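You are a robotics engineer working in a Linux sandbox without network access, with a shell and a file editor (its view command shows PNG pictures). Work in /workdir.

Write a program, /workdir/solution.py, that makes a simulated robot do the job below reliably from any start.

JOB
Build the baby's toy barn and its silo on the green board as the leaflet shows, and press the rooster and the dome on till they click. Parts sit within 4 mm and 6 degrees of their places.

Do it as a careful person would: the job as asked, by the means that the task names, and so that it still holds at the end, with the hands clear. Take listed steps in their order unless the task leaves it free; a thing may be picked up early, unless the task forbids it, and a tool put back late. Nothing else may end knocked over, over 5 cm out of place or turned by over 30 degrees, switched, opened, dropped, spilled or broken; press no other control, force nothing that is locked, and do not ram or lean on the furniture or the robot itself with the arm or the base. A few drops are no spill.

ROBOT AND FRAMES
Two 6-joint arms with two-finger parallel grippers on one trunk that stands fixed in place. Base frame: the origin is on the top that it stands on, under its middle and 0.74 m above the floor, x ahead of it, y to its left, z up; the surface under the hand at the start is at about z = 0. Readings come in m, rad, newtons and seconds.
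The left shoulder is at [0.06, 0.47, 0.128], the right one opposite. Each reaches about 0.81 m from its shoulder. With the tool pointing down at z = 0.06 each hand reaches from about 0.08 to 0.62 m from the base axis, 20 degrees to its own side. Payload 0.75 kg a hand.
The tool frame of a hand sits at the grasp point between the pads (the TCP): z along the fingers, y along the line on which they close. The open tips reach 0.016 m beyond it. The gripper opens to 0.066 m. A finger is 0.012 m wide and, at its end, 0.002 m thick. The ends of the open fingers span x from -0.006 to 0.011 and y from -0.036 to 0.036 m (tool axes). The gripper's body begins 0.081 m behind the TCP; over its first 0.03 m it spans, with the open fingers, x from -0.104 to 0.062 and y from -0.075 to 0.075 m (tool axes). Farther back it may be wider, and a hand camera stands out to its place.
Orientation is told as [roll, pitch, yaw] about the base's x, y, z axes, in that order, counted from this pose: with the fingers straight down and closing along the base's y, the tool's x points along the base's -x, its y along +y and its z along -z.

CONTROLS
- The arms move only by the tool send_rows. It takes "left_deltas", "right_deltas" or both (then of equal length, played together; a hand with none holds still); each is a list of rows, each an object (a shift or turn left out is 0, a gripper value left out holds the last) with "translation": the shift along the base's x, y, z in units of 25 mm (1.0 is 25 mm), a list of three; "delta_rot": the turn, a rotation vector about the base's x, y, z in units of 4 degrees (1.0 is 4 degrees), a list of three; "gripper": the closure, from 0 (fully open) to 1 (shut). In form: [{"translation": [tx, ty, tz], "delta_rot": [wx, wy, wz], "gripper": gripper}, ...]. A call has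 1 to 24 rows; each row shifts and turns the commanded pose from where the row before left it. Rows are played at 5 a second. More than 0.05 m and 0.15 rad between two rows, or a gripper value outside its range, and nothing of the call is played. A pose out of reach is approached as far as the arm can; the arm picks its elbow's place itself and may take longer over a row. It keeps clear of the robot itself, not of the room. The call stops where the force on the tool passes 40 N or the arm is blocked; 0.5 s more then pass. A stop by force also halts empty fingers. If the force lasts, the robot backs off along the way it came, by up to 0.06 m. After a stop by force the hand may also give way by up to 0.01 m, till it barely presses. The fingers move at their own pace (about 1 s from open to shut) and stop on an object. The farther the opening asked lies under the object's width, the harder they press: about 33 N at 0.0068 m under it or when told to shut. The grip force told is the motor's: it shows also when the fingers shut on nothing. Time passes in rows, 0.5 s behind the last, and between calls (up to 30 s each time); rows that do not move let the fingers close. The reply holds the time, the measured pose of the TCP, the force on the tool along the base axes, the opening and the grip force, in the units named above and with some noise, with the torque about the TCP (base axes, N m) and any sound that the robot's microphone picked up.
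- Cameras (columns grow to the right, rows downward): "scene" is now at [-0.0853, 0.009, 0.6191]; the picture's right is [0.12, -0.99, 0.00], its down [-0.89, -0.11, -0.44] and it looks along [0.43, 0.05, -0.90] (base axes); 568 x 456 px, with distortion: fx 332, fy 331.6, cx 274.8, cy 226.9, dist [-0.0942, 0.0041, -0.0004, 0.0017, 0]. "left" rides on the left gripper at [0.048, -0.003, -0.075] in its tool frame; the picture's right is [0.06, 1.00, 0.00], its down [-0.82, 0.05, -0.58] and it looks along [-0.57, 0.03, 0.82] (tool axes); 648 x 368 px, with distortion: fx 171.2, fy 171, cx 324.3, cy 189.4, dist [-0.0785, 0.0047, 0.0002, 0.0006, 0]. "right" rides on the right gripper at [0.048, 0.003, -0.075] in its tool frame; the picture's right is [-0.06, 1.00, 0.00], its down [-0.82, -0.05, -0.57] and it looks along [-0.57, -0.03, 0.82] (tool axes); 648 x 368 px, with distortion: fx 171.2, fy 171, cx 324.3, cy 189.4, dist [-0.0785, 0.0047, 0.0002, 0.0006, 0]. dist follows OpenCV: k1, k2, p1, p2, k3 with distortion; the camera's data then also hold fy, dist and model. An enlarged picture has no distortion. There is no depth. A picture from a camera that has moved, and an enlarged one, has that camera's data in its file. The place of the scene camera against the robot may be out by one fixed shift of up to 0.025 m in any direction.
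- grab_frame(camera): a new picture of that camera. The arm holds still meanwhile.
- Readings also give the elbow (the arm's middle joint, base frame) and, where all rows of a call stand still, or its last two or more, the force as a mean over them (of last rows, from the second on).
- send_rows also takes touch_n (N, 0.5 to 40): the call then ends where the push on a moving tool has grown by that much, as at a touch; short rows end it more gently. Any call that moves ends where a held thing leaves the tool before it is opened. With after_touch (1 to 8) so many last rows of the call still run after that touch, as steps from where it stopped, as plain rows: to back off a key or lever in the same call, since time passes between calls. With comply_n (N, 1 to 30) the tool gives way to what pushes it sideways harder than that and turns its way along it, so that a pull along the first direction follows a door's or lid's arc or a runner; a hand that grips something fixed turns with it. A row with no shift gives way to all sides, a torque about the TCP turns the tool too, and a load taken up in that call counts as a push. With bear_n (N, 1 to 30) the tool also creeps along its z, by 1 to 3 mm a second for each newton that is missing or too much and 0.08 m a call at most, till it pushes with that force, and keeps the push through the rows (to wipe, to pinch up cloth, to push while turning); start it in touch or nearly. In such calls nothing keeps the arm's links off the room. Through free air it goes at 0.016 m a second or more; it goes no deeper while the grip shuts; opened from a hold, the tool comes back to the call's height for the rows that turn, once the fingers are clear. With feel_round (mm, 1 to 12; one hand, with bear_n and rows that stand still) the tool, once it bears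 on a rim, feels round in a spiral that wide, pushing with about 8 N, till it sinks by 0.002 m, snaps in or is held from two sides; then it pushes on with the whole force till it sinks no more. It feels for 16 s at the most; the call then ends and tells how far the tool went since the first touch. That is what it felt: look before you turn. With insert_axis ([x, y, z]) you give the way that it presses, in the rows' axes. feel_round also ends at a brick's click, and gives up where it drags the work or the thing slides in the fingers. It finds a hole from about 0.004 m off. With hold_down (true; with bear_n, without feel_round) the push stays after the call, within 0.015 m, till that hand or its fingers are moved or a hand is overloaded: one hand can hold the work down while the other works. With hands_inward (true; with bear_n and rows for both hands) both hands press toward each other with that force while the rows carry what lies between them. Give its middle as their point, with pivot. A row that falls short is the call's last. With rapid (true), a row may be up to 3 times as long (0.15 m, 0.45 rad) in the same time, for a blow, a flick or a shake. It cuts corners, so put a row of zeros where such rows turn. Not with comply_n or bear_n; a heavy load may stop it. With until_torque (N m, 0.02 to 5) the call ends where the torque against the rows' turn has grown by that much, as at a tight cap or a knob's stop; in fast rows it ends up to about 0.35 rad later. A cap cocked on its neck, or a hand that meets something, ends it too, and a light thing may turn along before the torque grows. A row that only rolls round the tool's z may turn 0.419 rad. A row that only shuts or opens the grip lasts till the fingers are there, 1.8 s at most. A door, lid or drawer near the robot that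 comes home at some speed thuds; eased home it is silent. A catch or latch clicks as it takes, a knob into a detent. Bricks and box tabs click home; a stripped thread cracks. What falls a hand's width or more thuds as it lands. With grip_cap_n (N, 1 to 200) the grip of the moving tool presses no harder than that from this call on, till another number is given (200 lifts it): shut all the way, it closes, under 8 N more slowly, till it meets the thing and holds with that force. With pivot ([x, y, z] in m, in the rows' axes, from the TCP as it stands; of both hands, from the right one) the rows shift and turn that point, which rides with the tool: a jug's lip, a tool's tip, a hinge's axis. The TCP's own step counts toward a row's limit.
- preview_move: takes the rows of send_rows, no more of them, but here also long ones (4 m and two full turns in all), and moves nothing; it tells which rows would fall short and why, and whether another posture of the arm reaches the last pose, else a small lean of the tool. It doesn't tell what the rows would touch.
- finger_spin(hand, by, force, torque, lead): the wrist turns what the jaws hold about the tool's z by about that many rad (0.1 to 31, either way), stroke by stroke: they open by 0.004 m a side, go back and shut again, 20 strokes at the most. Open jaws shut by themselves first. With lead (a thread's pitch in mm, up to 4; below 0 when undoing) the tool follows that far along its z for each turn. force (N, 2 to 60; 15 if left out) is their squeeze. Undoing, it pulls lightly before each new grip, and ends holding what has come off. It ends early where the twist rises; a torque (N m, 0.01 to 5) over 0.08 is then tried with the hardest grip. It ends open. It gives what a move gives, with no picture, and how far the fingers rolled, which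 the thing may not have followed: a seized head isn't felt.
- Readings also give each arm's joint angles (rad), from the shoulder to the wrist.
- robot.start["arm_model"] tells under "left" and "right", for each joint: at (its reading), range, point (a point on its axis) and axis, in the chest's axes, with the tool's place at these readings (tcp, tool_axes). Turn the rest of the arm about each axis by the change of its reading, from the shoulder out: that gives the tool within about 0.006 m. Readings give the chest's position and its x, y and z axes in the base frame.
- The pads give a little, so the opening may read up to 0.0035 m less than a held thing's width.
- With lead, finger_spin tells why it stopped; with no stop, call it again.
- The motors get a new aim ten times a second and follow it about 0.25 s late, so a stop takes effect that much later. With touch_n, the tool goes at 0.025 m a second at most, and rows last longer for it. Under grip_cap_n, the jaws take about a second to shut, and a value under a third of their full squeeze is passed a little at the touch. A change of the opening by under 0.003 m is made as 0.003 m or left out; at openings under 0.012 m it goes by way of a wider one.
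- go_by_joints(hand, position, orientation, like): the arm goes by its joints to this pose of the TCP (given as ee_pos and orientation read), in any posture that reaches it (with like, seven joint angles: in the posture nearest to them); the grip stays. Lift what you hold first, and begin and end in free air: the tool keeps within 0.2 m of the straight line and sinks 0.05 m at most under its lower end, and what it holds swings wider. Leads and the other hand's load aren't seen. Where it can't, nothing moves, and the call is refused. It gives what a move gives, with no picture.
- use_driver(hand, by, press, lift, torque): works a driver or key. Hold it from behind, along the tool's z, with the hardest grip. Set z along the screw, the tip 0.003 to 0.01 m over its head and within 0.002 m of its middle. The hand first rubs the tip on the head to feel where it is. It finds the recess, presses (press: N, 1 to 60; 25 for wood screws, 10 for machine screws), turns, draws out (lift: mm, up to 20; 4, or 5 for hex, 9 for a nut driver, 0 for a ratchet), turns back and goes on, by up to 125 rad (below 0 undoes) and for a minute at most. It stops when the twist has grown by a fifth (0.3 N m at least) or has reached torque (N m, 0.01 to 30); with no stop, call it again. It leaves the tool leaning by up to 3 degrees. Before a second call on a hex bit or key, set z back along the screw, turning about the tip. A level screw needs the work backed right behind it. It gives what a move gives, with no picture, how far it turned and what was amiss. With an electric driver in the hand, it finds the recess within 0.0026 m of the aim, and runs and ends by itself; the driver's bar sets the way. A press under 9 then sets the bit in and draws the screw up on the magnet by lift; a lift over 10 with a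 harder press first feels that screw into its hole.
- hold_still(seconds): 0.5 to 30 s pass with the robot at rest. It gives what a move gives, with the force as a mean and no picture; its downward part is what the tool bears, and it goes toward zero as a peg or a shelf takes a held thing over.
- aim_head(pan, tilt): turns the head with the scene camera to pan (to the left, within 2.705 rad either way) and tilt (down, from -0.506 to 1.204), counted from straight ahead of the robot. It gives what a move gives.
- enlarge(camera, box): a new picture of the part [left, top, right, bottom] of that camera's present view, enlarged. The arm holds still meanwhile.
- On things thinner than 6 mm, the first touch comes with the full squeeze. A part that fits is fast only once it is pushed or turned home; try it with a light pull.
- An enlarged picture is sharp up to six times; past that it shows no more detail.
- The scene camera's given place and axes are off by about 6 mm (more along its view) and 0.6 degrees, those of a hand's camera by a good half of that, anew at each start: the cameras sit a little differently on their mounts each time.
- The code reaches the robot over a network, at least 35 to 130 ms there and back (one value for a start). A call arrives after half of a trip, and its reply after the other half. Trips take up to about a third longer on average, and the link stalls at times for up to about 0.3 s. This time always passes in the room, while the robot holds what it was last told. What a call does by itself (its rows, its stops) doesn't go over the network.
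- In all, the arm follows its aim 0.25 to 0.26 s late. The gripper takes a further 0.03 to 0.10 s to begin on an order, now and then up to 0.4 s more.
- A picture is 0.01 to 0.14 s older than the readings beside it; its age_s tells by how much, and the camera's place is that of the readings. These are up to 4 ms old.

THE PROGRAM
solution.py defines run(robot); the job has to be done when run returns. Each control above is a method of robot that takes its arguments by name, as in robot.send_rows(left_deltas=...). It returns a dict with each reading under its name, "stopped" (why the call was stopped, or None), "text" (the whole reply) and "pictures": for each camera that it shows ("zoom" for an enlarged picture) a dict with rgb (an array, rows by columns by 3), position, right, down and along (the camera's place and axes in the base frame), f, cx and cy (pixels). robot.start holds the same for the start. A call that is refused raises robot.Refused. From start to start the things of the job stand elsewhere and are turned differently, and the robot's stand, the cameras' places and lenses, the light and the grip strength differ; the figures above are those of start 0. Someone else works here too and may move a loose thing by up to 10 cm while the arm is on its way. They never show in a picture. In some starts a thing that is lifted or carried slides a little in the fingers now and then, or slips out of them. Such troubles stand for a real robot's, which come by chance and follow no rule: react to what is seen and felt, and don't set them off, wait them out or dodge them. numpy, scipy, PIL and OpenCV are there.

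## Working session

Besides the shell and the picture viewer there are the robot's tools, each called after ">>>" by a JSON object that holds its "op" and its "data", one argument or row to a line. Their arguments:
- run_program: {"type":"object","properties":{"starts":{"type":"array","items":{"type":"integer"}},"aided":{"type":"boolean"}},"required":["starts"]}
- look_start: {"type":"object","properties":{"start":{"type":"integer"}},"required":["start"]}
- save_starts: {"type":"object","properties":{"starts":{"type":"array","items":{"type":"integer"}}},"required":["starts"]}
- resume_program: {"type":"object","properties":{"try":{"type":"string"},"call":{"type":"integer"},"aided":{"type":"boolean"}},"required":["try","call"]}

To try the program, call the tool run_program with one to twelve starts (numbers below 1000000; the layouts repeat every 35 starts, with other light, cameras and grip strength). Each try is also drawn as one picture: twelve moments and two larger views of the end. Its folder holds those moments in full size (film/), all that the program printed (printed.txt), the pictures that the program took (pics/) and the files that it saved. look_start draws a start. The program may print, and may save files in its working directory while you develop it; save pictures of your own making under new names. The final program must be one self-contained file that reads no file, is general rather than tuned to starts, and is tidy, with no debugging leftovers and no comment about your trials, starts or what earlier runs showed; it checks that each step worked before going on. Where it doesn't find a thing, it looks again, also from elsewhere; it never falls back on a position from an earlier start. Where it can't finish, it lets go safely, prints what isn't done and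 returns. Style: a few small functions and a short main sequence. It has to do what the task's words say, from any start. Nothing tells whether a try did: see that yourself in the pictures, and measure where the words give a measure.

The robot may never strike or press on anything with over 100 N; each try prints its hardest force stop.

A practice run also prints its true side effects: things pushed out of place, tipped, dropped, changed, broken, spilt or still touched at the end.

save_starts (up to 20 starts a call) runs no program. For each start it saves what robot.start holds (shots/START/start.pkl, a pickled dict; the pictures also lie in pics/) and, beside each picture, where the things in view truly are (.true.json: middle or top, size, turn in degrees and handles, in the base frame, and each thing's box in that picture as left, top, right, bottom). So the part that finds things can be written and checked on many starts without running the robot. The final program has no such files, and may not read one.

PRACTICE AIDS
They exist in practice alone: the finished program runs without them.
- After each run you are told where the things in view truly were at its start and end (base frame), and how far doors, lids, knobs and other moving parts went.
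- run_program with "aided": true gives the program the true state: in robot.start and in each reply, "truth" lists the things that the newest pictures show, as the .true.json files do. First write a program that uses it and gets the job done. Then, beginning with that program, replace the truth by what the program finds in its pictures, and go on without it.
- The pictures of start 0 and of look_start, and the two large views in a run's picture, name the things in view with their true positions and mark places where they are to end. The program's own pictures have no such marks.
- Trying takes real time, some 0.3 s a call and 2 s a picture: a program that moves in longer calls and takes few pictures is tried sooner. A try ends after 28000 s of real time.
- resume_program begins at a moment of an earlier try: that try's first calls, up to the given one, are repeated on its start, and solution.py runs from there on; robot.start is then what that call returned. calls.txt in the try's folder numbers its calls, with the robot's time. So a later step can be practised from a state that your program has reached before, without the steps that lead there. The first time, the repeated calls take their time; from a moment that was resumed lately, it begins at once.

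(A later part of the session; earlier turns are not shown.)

View /workdir/view/a.png

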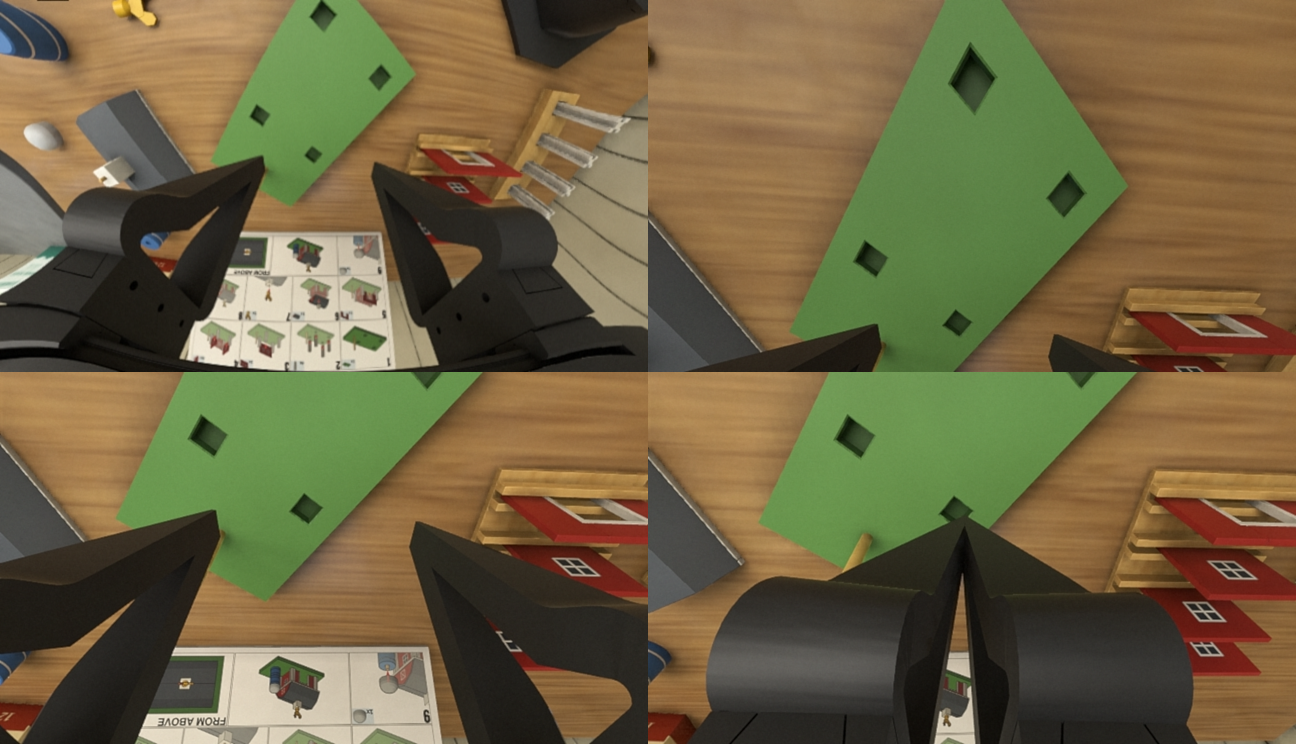

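```bash
cd /workdir; python3 - <<'E'
import json,pickle,collections,numpy as np
S=collections.defaultdict(set)
for s in range(35):
    for c in ['scene','left','right']:
        for t in json.load(open(f'/workdir/shots/{s}/pics/000_{c}.true.json'))['things']:
            S[t['name']].add((tuple(t['size']),tuple(t['foot_top_z']),t['tilt'],tuple(k for k in t if k not in('name','centre','size','yaw','tilt','foot_top_z','box'))))
for k,v in S.items(): print(k,v)
for s in range(0,35,4):
    d=pickle.load(open(f'/workdir/shots/{s}/start.pkl','rb'))
    print(s,d['left_ee_pos'],d['right_ee_pos'],d['head pan, tilt'],d['chest position'],[ (d['pictures'][c]['f'],d['pictures'][c]['cx'],d['pictures'][c]['cy'],d['pictures'][c]['dist'][:2]) for c in ('scene','left')])
E
cat > solution.py <<'E'
import numpy as np, cv2, pickle, time
from scipy.spatial.transform import Rotation as Rot
R0=np.diag([-1.,1,-1])
def pose(r,h): return np.array(r[h+'_ee_pos']), Rot.from_euler('xyz',r[h+'_orientation']).as_matrix()@R0
def E(*a): return Rot.from_euler('xyz',a,degrees=True).as_matrix()@R0
def run(robot):
    np.set_printoptions(precision=4,suppress=True,linewidth=200)
    log=[]
    cmd={h:pose(robot.start,h) for h in ('left','right')}
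    last={}
    def mv(h,p,R=None,tag='',extra=2,**kw):
        p0,Ra=cmd[h]; R=Ra if R is None else R; p=np.array(p,float)
        w=Rot.from_matrix(R@Ra.T).as_rotvec()
        n=int(max(1,np.ceil(np.linalg.norm(p-p0)/0.03),np.ceil(np.linalg.norm(w)/0.12)))
        rows=[{'translation':((p-p0)/n/0.025).tolist(),'delta_rot':(np.degrees(w)/n/4).tolist()}]*n+[{}]*extra
        for i in range(0,len(rows),24):
            r=robot.send_rows(**{h+'_deltas':rows[i:i+24]},**kw)
        cmd[h]=(p,R); last[h]=r
        q,Q=pose(r,h)
        print(tag,'err mm',(q-p)*1000,'deg',np.degrees(Rot.from_matrix(Q@R.T).as_rotvec()).round(2),r['stopped'])
        return r
    def shot(name,cam,pt=None,half=60):
        r=robot.grab_frame(camera=cam); p=r['pictures'][cam]
        log.append((name+'_full',cam,dict(p),{k:v for k,v in last.get(cam,{}).items() if k not in('pictures','truth')}))
        if pt is None: return
        d=np.array(pt)-p['position']; x=np.array([d@p['right'],d@p['down']])/(d@p['along']); r2=x@x
        x*=1+p['dist'][0]*r2+p['dist'][1]*r2*r2
        u,v=x*p['f']+[p['cx'],p['cy']]
        H,W=p['rgb'].shape[:2]; hv=half*H/W
        u=np.clip(u,half,W-half); v=np.clip(v,hv,H-hv)
        r=robot.enlarge(camera=cam,box=[int(u-half),int(v-hv),int(u+half),int(v+hv)])
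        p=r['pictures']['zoom']
        log.append((name,cam,dict(p),{k:v for k,v in last.get(cam,{}).items() if k not in('pictures','truth')}))
        cv2.imwrite(f'z_{name}.png',p['rgb'][...,::-1])
    mv('left',[0.33,0.562,0.17],E(0,0,6)); shot('post_top','left',[0.30,0.559,0.1],70)
    shot('post_top2','left',[0.328,0.562,0.08],70)
    mv('left',[0.25,0.50,0.15],E(0,0,30)); shot('post_obl','left',[0.217,0.551,0.09],70); shot('post_obl2','left',[0.272,0.557,0.06],100)
    mv('left',[0.36,0.383,0.15],E(0,0,90)); shot('wall_a','left',[0.36,0.383,0.05],140); shot('wall_a2','left',[0.313,0.32,0.03],70)
    mv('left',[0.25,0.383,0.13],E(0,0,0)); shot('wall_b','left',[0.313,0.383,0.05],140)
    mv('left',[0.25,0.3,0.2],E(0,0,0))
    mv('left',[0.2,0.15,0.08],E(0,0,-37)); shot('hole','left',[0.165,0.15,0.018],70);  shot('hole2','left',[0.22,0.22,0.018],70)
    mv('left',[0.2,0.15,0.2],E(0,0,-37))
    mv('left',[0.35,0.07,0.19],E(0,0,-37)); shot('peg','left',[0.365,0.055,0.12],60)
    mv('left',[0.3,0.4,0.25],E(0,0,0))
    mv('right',[0.3,-0.3,0.2],E(0,0,0))
    mv('right',[0.33,-0.163,0.16],E(0,0,18)); shot('cupola','right',[0.342,-0.163,0.09],70)
    mv('right',[0.2,-0.21,0.12],E(0,0,18)); shot('gable','right',[0.27,-0.19,0.04],130)
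    mv('right',[0.17,-0.254,0.11],E(0,0,18)); shot('drum','right',[0.162,-0.254,0.04],70)
    mv('right',[0.15,-0.10,0.11],E(0,0,90))
    mv('right',[0.143,-0.10,0.06],E(0,0,90)); shot('roo1','right',[0.143,-0.086,0.01],70)
    mv('right',[0.143,-0.16,0.05],E(0,-20,90)); shot('roo2','right',[0.143,-0.1,0.01],60)
    mv('right',[0.143,-0.16,0.15],E(0,0,90))
    mv('right',[0.28,-0.384,0.15],E(0,0,0))
    mv('right',[0.27,-0.384,0.08],E(0,0,0)); shot('dome','right',[0.301,-0.384,0.02],70)
    mv('right',[0.3,-0.3,0.2],E(0,0,0))
    shot('grip','scene',[0.3,-0.3,0.26],70)
    mv('right',[0.3,-0.2,0.2],E(0,0,90))
    shot('grip2','scene',[0.3,-0.2,0.26],70)
    pickle.dump(log,open('log.pkl','wb'))
E
cat > dev/mont.py <<'E'
import sys,cv2,numpy as np
def mont(files,out,cols=3,w=640):
    L=[]
    for f in files:
        im=cv2.imread(f) if isinstance(f,str) else f
        im=cv2.resize(im,(w,int(im.shape[0]*w/im.shape[1])),interpolation=cv2.INTER_AREA if im.shape[1]>w else cv2.INTER_CUBIC)
        if isinstance(f,str): cv2.putText(im,f.split('/')[-1][:-4],(3,14),0,0.5,(0,255,255),1)
        L.append(im)
    rows=[]
    for i in range(0,len(L),cols):
        R=L[i:i+cols]; h=max(x.shape[0] for x in R)
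        R=[np.pad(x,((0,h-x.shape[0]),(0,0),(0,0))) for x in R]+[np.zeros((h,w,3),np.uint8)]*(cols-len(R))
        rows.append(np.hstack(R))
    cv2.imwrite(out,np.vstack(rows))
if __name__=='__main__':
    mont(sys.argv[3:],'/workdir/view/a.jpg',int(sys.argv[1]),int(sys.argv[2]))
E
```

```text
barn board {((0.29, 0.16, 0.13), (0.0, 0.13), 0, ())}
window wall {((0.129, 0.006, 0.084), (0.008, 0.092), 0, ())}
end wall {((0.085, 0.006, 0.084), (0.008, 0.092), 0, ())}
door wall {((0.129, 0.006, 0.084), (0.008, 0.092), 0, ())}
corner post {((0.02, 0.02, 0.099), (0.005, 0.104), 0, ())}
barn roof {((0.174, 0.13, 0.097), (0.0, 0.097), 0, ())}
silo drum {((0.05, 0.05, 0.048), (0.0, 0.048), 0, ())}
rooster vane {((0.044, 0.018, 0.052), (-0.007, 0.02), 100, ())}
silo dome {((0.052, 0.052, 0.034), (0.0, 0.034), 0, ())}
slotted stand {((0.14, 0.194, 0.022), (0.0, 0.022), 0, ())}
post holder {((0.07, 0.22, 0.019), (0.0, 0.019), 0, ())}
farm animals box {((0.2, 0.09, 0.14), (0.0, 0.14), 0, ())}
barn leaflet {((0.42, 0.193, 0.265), (0.0, 0.265), 0, ())}
0 [0.3695, 0.3492, 0.2601] [0.2897, -0.0159, 0.2171] [0.119, 1.121] [0.0001, 0.0002, 0.1281] [(332.0, 274.8, 226.9, array([-0.0942,  0.0041])), (171.2, 324.3, 189.4, array([-0.0785,  0.0047]))]
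4 [0.3225, 0.1466, 0.2393] [0.3958, -0.4696, 0.2344] [-0.047, 1.087] [0.0, -0.0001, 0.128] [(326.9, 274.8, 226.9, array([-0.0942,  0.0041])), (171.2, 324.3, 189.4, array([-0.0785,  0.0047]))]
8 [0.3457, 0.0782, 0.2158] [0.3425, -0.2402, 0.267] [-0.054, 1.066] [-0.0001, 0.0002, 0.1278] [(304.4, 274.8, 226.9, array([-0.0942,  0.0041])), (171.2, 324.3, 189.4, array([-0.0785,  0.0047]))]
12 [0.354, 0.032, 0.2194] [0.3167, -0.2734, 0.2976] [-0.066, 0.831] [-0.0002, -0.0001, 0.1279] [(312.2, 274.8, 226.9, array([-0.0942,  0.0041])), (171.2, 324.3, 189.4, array([-0.0785,  0.0047]))]
16 [0.3486, 0.0633, 0.2179] [0.3126, -0.1666, 0.264] [-0.11, 1.058] [-0.0, 0.0, 0.128] [(319.9, 274.8, 226.9, array([-0.0942,  0.0041])), (171.2, 324.3, 189.4, array([-0.0785,  0.0047]))]
20 [0.3382, 0.1059, 0.2177] [0.3316, -0.124, 0.2179] [-0.03, 1.059] [0.0, 0.0001, 0.1277] [(298.3, 274.8, 226.9, array([-0.0942,  0.0041])), (171.2, 324.3, 189.4, array([-0.0785,  0.0047]))]
24 [0.3204, 0.3176, 0.3293] [0.3475, -0.0703, 0.2159] [0.108, 0.972] [0.0, -0.0, 0.1279] [(320.0, 274.8, 226.9, array([-0.0942,  0.0041])), (171.2, 324.3, 189.4, array([-0.0785,  0.0047]))]
28 [0.3069, 0.1773, 0.2769] [0.3462, -0.0763, 0.2161] [0.12, 1.051] [-0.0001, -0.0, 0.1279] [(297.7, 274.8, 226.9, array([-0.0942,  0.0041])), (171.2, 324.3, 189.4, array([-0.0785,  0.0047]))]
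32 [0.3317, 0.4091, 0.275] [0.3959, -0.4693, 0.2049] [0.29, 1.033] [0.0001, -0.0001, 0.1279] [(349.9, 274.8, 226.9, array([-0.0942,  0.0041])), (171.2, 324.3, 189.4, array([-0.0785,  0.0047]))]
```

>>> {"op": "run_program", "data": {
  "starts": [3]
}}

```text
start 3: the program ran to its end; ended at 56 s after 57 calls; force stops 0; side effects: none; picture: runs/006_start3/film.png
truly, at the start (base frame, m): barn board middle [0.28, 0.119, 0.065], turned -37.0 degrees; window wall middle [0.463, 0.384, 0.05], turned -89.0 degrees; end wall middle [0.413, 0.383, 0.05], turned -89.0 degrees; end wall middle [0.363, 0.383, 0.05], turned -89.0 degrees; door wall middle [0.313, 0.382, 0.05], turned -89.0 degrees; corner post middle [0.217, 0.551, 0.055], turned -84.0 degrees; corner post middle [0.272, 0.557, 0.055], turned -84.0 degrees; corner post middle [0.328, 0.562, 0.055], turned -84.0 degrees; corner post middle [0.384, 0.568, 0.055], turned -84.0 degrees; barn roof middle [0.342, -0.163, 0.049], turned -162.0 degrees; silo drum middle [0.162, -0.254, 0.024], turned -175.0 degrees; silo drum middle [0.549, -0.244, 0.024], turned -9.0 degrees; rooster vane middle [0.143, -0.086, 0.006], turned -177.0 degrees; silo dome middle [0.301, -0.384, 0.017], turned -14.0 degrees; slotted stand middle [0.388, 0.383, 0.011], turned -89.0 degrees; farm animals box middle [0.725, -0.37, 0.07], turned -97.0 degrees
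truly, at the end (base frame, m): barn board middle [0.28, 0.119, 0.065], turned -37.0 degrees; window wall middle [0.463, 0.384, 0.05], turned -89.0 degrees; end wall middle [0.413, 0.383, 0.05], turned -89.0 degrees; end wall middle [0.363, 0.383, 0.05], turned -89.0 degrees; door wall middle [0.313, 0.382, 0.05], turned -89.0 degrees; corner post middle [0.217, 0.551, 0.055], turned -84.0 degrees; corner post middle [0.272, 0.557, 0.055], turned -84.0 degrees; corner post middle [0.328, 0.562, 0.055], turned -84.0 degrees; corner post middle [0.384, 0.568, 0.055], turned -84.0 degrees; barn roof middle [0.342, -0.163, 0.049], turned -162.0 degrees; silo drum middle [0.162, -0.254, 0.024], turned -175.0 degrees; silo drum middle [0.549, -0.244, 0.024], turned -9.0 degrees; rooster vane middle [0.143, -0.086, 0.006], turned -177.0 degrees; silo dome middle [0.301, -0.384, 0.017], turned -14.0 degrees; slotted stand middle [0.388, 0.383, 0.011], turned -89.0 degrees; post holder middle [0.3, 0.559, 0.01], turned -84.0 degrees
 err mm [-0.1 -0.9  3.3] deg [-0.26 -0.31 -0.1 ] None
 err mm [-1.   1.9  0.8] deg [-0.19 -0.24 -0.09] None
 err mm [-4.6  3.  -0.8] deg [0.8  0.29 0.07] None
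 err mm [-0.8  0.1 -0.2] deg [ 0.11  0.11 -0.  ] None
 err mm [-4.   2.2 -0.6] deg [ 0.   -0.11  0.  ] None
 err mm [-4.3  7.8 -2. ] deg [0.38 0.22 0.27] None
 err mm [ -2.8   2.4 -11.6] deg [1.61 0.8  0.09] None
 err mm [-2.7  1.2 -2.8] deg [0.13 0.26 0.1 ] None
 err mm [1.3 1.  0.5] deg [0.  0.4 0. ] None
 err mm [ 2.2 -0.2 -2.7] deg [-0.69  0.51  0.29] None
 err mm [-2.8 -4.8  0.9] deg [-0.55 -0.18 -0.3 ] None
 err mm [ 0.7 -2.2 -2.6] deg [-1.23  0.26  0.11] None
 err mm [-0.1  0.1  0.5] deg [-1.01 -0.03  0.11] None
 err mm [ 2.8 -2.8  2. ] deg [ 0.    0.17 -0.16] None
 err mm [ 2.3 -0.5  5.3] deg [0.63 0.12 0.24] None
 err mm [-0.7 -1.3 -2.2] deg [-0.69  0.65  0.13] None
 err mm [ 1.6 -3.5  2. ] deg [0.52 0.4  0.01] None
 err mm [-0.7 -1.8 -0.1] deg [-0.17 -0.17  0.52] None
 err mm [ 0.1 -1.   3.6] deg [ 0.06 -1.09  0.23] None
 err mm [-2.4 -4.2  3.2] deg [-0.23 -0.63  0.11] None
 err mm [ 0.6 -2.5  0.2] deg [ 0.23  0.52 -0.27] None
```

```bash
cd /workdir/runs/006_start3; python3 ../../dev/mont.py 3 640 z_post_top.png z_post_top2.png z_post_obl.png z_post_obl2.png z_wall_a.png z_wall_a2.png z_wall_b.png z_hole.png z_peg.png; mv ../../view/a.jpg ../../view/b.jpg;  python3 ../../dev/mont.py 3 640 z_cupola.png z_gable.png z_drum.png z_roo1.png z_roo2.png z_dome.png z_grip.png z_grip2.png
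```

```text
(no output)
```

View /workdir/view/b.jpg

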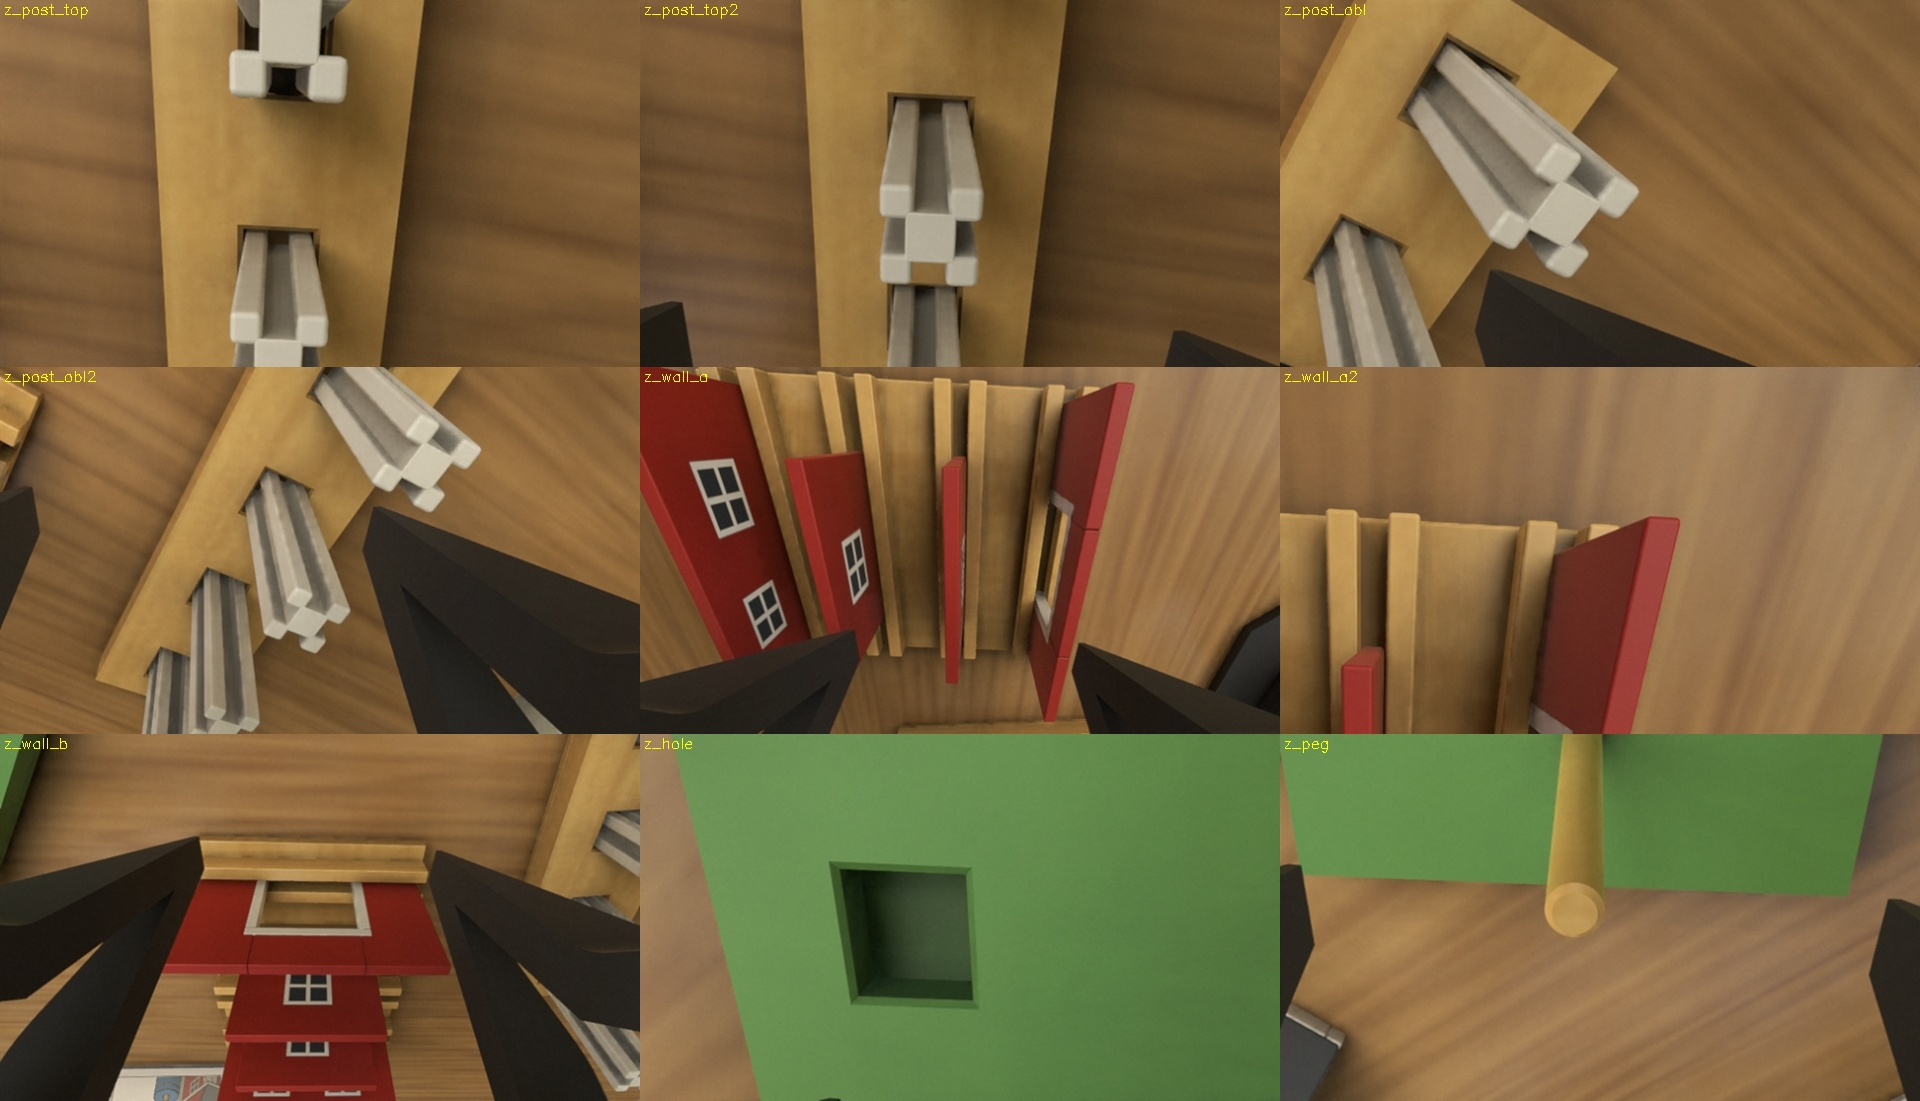

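View /workdir/view/a.jpg

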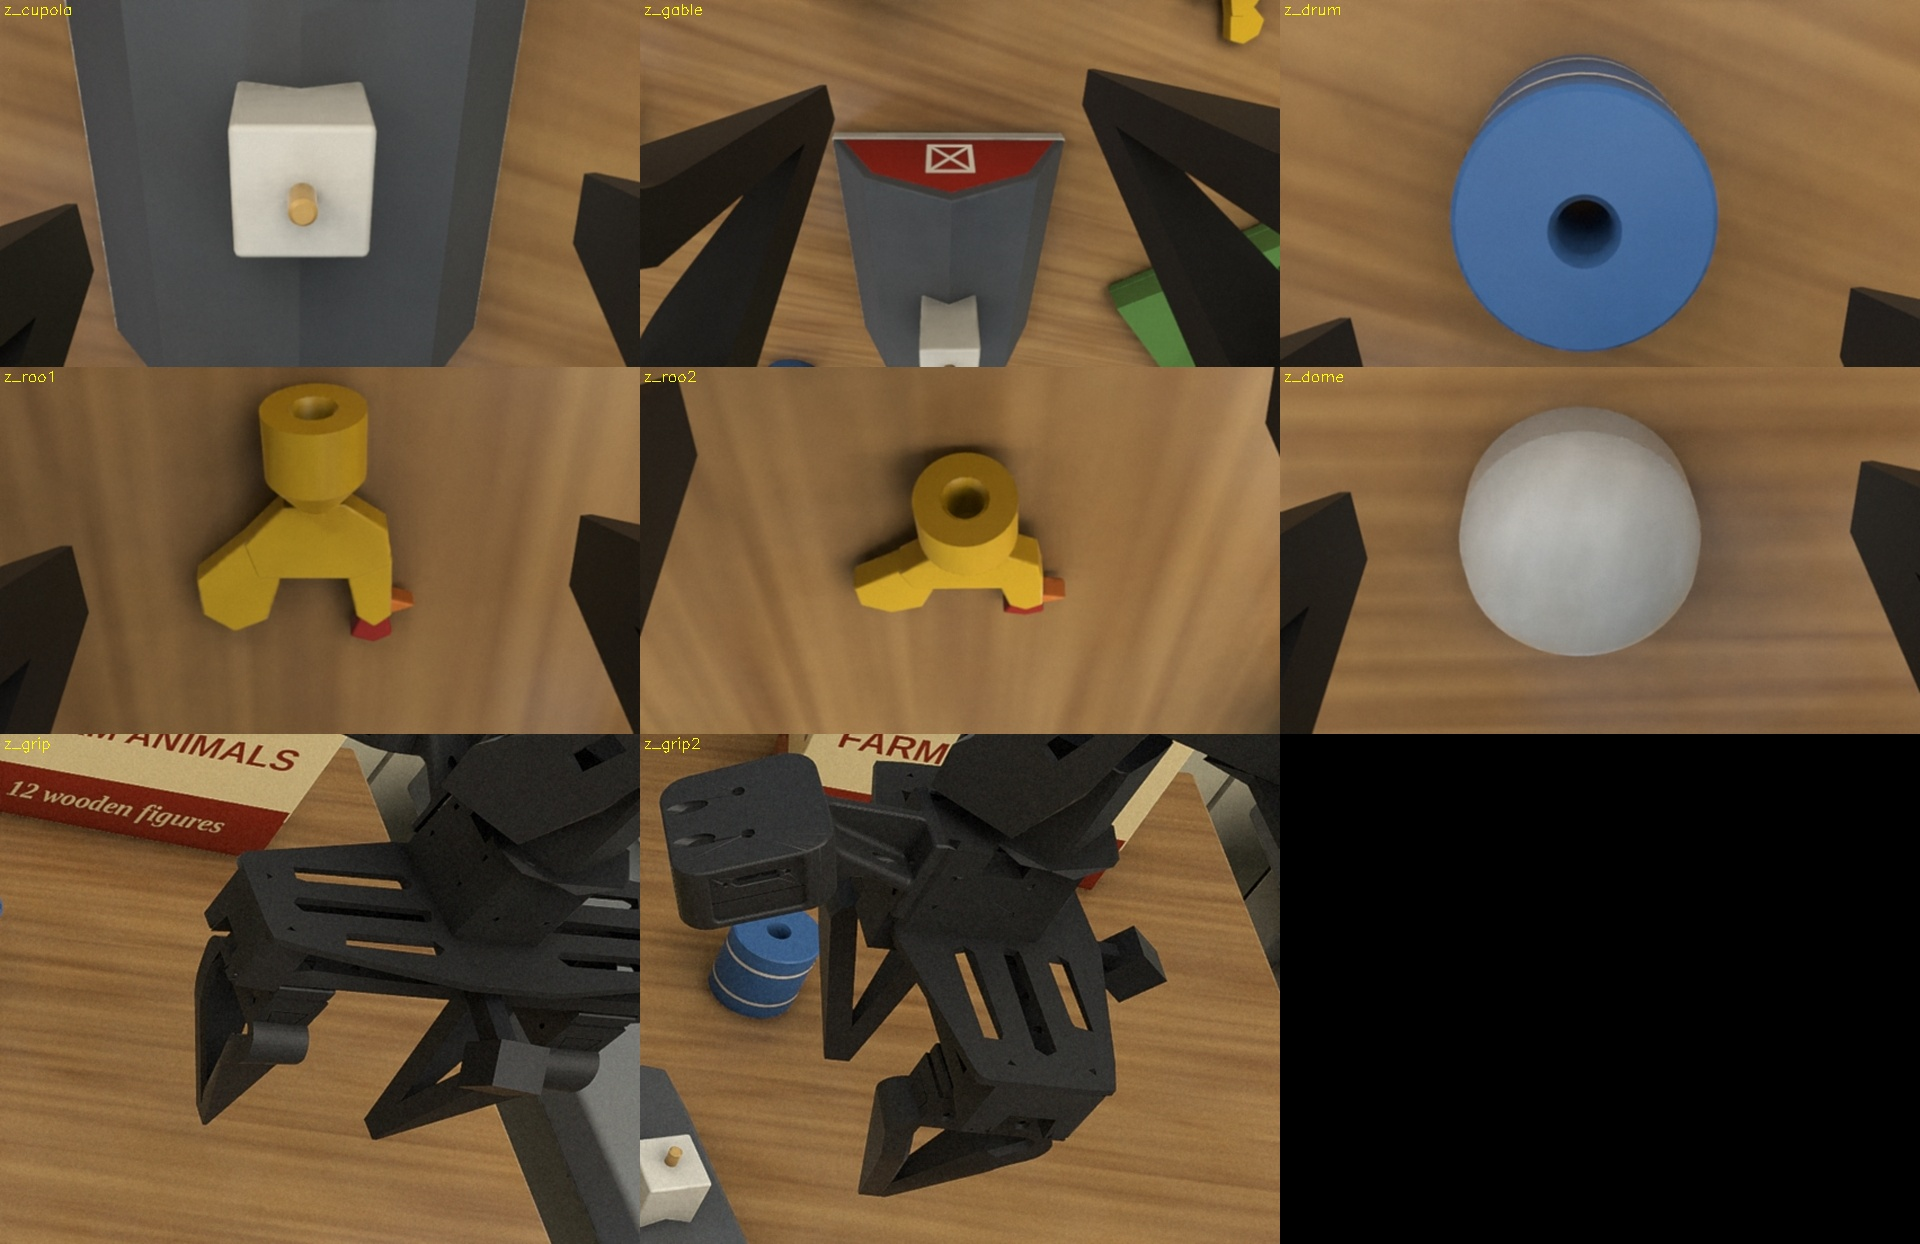

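```bash
cd /workdir
python3 - <<'E'
import numpy as np,cv2,json
np.set_printoptions(precision=1,suppress=True)
def cam(n):
    j=json.load(open(f'runs/004_start3/pics/{n:03d}_zoom.json')); return j
def ray(j,u,v): return np.array(j['along'])+np.array(j['right'])*(u-j['cx'])/j['f']+np.array(j['down'])*(v-j['cy'])/j['f']
def bp(j,u,v,z,c,yaw):
    d=ray(j,u,v); p=np.array(j['position']); q=p+d*(z-p[2])/d[2]; q=q[:2]-c
    a=np.radians(yaw); return np.array([[np.cos(a),np.sin(a)],[-np.sin(a),np.cos(a)]])@q*1000
H=cv2.getPerspectiveTransform(np.float32([(52,261),(364,33),(516,153),(205,428)]),np.float32([(-145,80),(145,80),(145,-80),(-145,-80)]))
print(cv2.perspectiveTransform(np.float32([[(122,258),(279,139),(372,222),(213,356),(395,123),(189,354),(217,333),(236,355),(209,379)]]),H))
j=cam(8)
for p in [(52,261),(364,33),(516,153),(205,428)]: print(bp(j,*p,0.018,[.28,.119],-37))
print('roof'); j=cam(9)
for p,z in [((97,118),0.004),((196,414),0.004),((459,375),.004),((263,368),.040),((367,340),.056),((444,343),.04),((155,69),.04),((240,38),.056),((310,52),.04),((273,122),.088),((335,118),.088),((355,170),.088),((293,175),.088)]: print(p,bp(j,*p,z,[.342,-.163],-162))
print('rooster'); j=cam(10)
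for p in [(188,92),(237,93),(275,147),(322,188),(324,248),(295,288),(255,290),(175,288),(163,270),(180,252),(232,246),(236,176),(183,154),(164,122),(135,272),(146,247),(168,252),(147,293),(187,322),(418,180),(418,279),(350,178),(350,277)]: print(p,bp(j,*p,0.008,[.143,-.086],-177))
E
```

```text
[[[-110.7   49.5]
  [  29.    49.7]
  [  28.6  -47.8]
  [-112.1  -47.3]
  [ 100.3    0.9]
  [-121.9  -35.6]
  [-100.3  -36.9]
  [-101.3  -57. ]
  [-123.5  -57.4]]]
[-153.6   90.3]
[139.8  91.2]
[141.1 -69.4]
[-149.8  -72.6]
roof
(97, 118) [-91.  -73.9]
(196, 414) [ 83.6 -73.7]
(459, 375) [83.4 57.1]
(263, 368) [ 81.1 -49.5]
(367, 340) [81.9 -5.7]
(444, 343) [81.6 36.7]
(155, 69) [-92.6 -48.3]
(240, 38) [-93.9  -5.7]
(310, 52) [-91.2  35.7]
(273, 122) [-19.  -22.9]
(335, 118) [-16.8   6.6]
(355, 170) [12.7  5. ]
(293, 175) [ 11.  -23.9]
rooster
(188, 92) [-19.8 -26.3]
(237, 93) [-20.6 -16.9]
(275, 147) [-10.8  -9.6]
(322, 188) [-3.8 -0.7]
(324, 248) [ 7.6 -0.5]
(295, 288) [15.6 -6. ]
(255, 290) [ 16.8 -13.5]
(175, 288) [ 18.1 -28.4]
(163, 270) [ 15.  -30.7]
(180, 252) [ 11.3 -27.5]
(232, 246) [  9.1 -17.8]
(236, 176) [ -4.4 -17. ]
(183, 154) [ -7.5 -27.2]
(164, 122) [-13.4 -30.9]
(135, 272) [ 15.9 -35.9]
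(146, 247) [ 11.  -33.9]
(168, 252) [ 11.5 -29.8]
(147, 293) [ 19.6 -33.6]
(187, 322) [ 24.1 -26.1]
(418, 180) [-7.4 17.6]
(418, 279) [11.4 17. ]
(350, 178) [-6.3  4.6]
(350, 277) [12.5  4.3]
```

```bash
cd /workdir; cat > dev/colstats.py <<'E'
import pickle,json,numpy as np,cv2,collections
np.set_printoptions(precision=2,suppress=True,linewidth=200)
S=collections.defaultdict(list)
def proj(p,X):
    d=np.array(X)-p['position']; x=np.array([d@p['right'],d@p['down']])/(d@p['along']); r2=x@x
    x*=1+p['dist'][0]*r2+p['dist'][1]*r2*r2
    return x*p['f']+[p['cx'],p['cy']]
ims=[]
for s in range(35):
    d=pickle.load(open(f'shots/{s}/start.pkl','rb'))
    for c in ['scene','left','right']:
        p=d['pictures'][c]; im=cv2.GaussianBlur(p['rgb'].astype(np.float32),(0,0),0.8)
        L=np.log(im+6); a=L[...,0]-L[...,1]; b=L[...,2]-L[...,1]; l=L[...,1]
        for t in json.load(open(f'shots/{s}/pics/000_{c}.true.json'))['things']:
            x0,y0,x1,y1=t['box']; x0=max(x0,0);y0=max(y0,0)
            A,B,G=a[y0:y1,x0:x1].ravel(),b[y0:y1,x0:x1].ravel(),l[y0:y1,x0:x1].ravel()
            n=t['name']
            m={'barn board':(A<-0.1)&(B<-0.2),'window wall':A>0.8,'silo drum':(B>0.15)&(A<-0.15),'rooster vane':B<-1.0,'silo dome':(B>-0.3)&(G>4.3),'corner post':(B>-0.33)&(G>4.3),'barn roof':(B>-0.2)&(G>3.9)&(G<4.9)&(A<0.2)}.get(n)
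            if n=='barn board':
                m2=(A>0.15)&(A<0.7)&(G>4)
                if m2.sum()>100: S['table',c!='scene'].append([np.median(A[m2]),np.median(B[m2]),np.exp(np.median(G[m2]))-6])
            if m is not None and m.sum()>25 and m.mean()>0.15: S[n,c!='scene'].append([np.median(A[m]),np.median(B[m]),np.exp(np.median(G[m]))-6])
        if c!='scene':
            S['finger',True].append([np.median(a[330:350,20:120]),np.median(b[330:350,20:120]),np.median(im[330:350,20:120,1])])
for k,v in sorted(S.items()):
    v=np.array(v); print(k,len(v),'min',v.min(0),'med',np.median(v,0),'max',v.max(0))
E
python3 dev/colstats.py
```

```text
Traceback (most recent call last):
  File "/workdir/dev/colstats.py", line 15, in <module>
    x0,y0,x1,y1=t['box']; x0=max(x0,0);y0=max(y0,0)
                ~^^^^^^^
KeyError: 'box'
```

```bash
cd /workdir; sed -i "s/            x0,y0,x1,y1=t\['box'\]/            if 'box' not in t: continue\n            x0,y0,x1,y1=t['box']/" dev/colstats.py; python3 dev/colstats.py 2>&1 | grep -v Warn
```

```text
('barn board', False) 35 min [ -0.39  -0.66 102.86] med [ -0.35  -0.63 120.02] max [ -0.31  -0.58 135.97]
('barn board', True) 69 min [ -0.39  -0.66 111.2 ] med [ -0.32  -0.57 138.79] max [ -0.18  -0.48 200.29]
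('barn roof', False) 35 min [-0.05 -0.04 59.59] med [-0.01 -0.01 77.62] max [ 0.04  0.04 89.68]
('barn roof', True) 69 min [-0.06 -0.1  49.01] med [-0.01 -0.01 83.55] max [  0.12   0.04 110.36]
('corner post', False) 140 min [ 0.03 -0.18 88.9 ] med [  0.08  -0.15 110.55] max [  0.13  -0.1  135.24]
('corner post', True) 231 min [ 0.02 -0.23 73.28] med [  0.08  -0.14 123.44] max [  0.18  -0.09 189.01]
('finger', True) 70 min [-0.02 -0.27 13.65] med [ 0.05 -0.11 23.66] max [ 0.16 -0.02 63.71]
('rooster vane', False) 32 min [  0.2   -1.22 100.51] med [  0.24  -1.12 124.37] max [  0.31  -1.06 161.75]
('rooster vane', True) 14 min [ 0.19 -1.27 76.97] med [  0.25  -1.11 132.65] max [  0.31  -1.05 158.73]
('silo dome', False) 35 min [ -0.01  -0.11 116.28] med [  0.04  -0.06 142.23] max [  0.07  -0.02 174.58]
('silo dome', True) 49 min [ -0.01  -0.18 114.38] med [  0.05  -0.07 140.43] max [  0.15  -0.02 197.58]
('silo drum', False) 70 min [-0.42  0.27 61.74] med [-0.37  0.33 95.72] max [ -0.25   0.37 125.95]
('silo drum', True) 92 min [-0.43  0.18 41.93] med [-0.3  0.3 99.9] max [ -0.23   0.36 190.14]
('table', False) 35 min [ 0.22 -0.5  77.11] med [ 0.27 -0.44 93.93] max [  0.31  -0.33 105.46]
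('table', True) 69 min [ 0.2  -0.52 78.99] med [  0.26  -0.43 110.04] max [  0.34  -0.34 168.68]
('window wall', False) 35 min [ 1.   -0.39 20.08] med [ 1.17 -0.3  26.31] max [ 1.23 -0.23 31.15]
('window wall', True) 52 min [ 0.9  -0.4  25.41] med [ 1.01 -0.3  34.68] max [ 1.2  -0.19 53.66]
```

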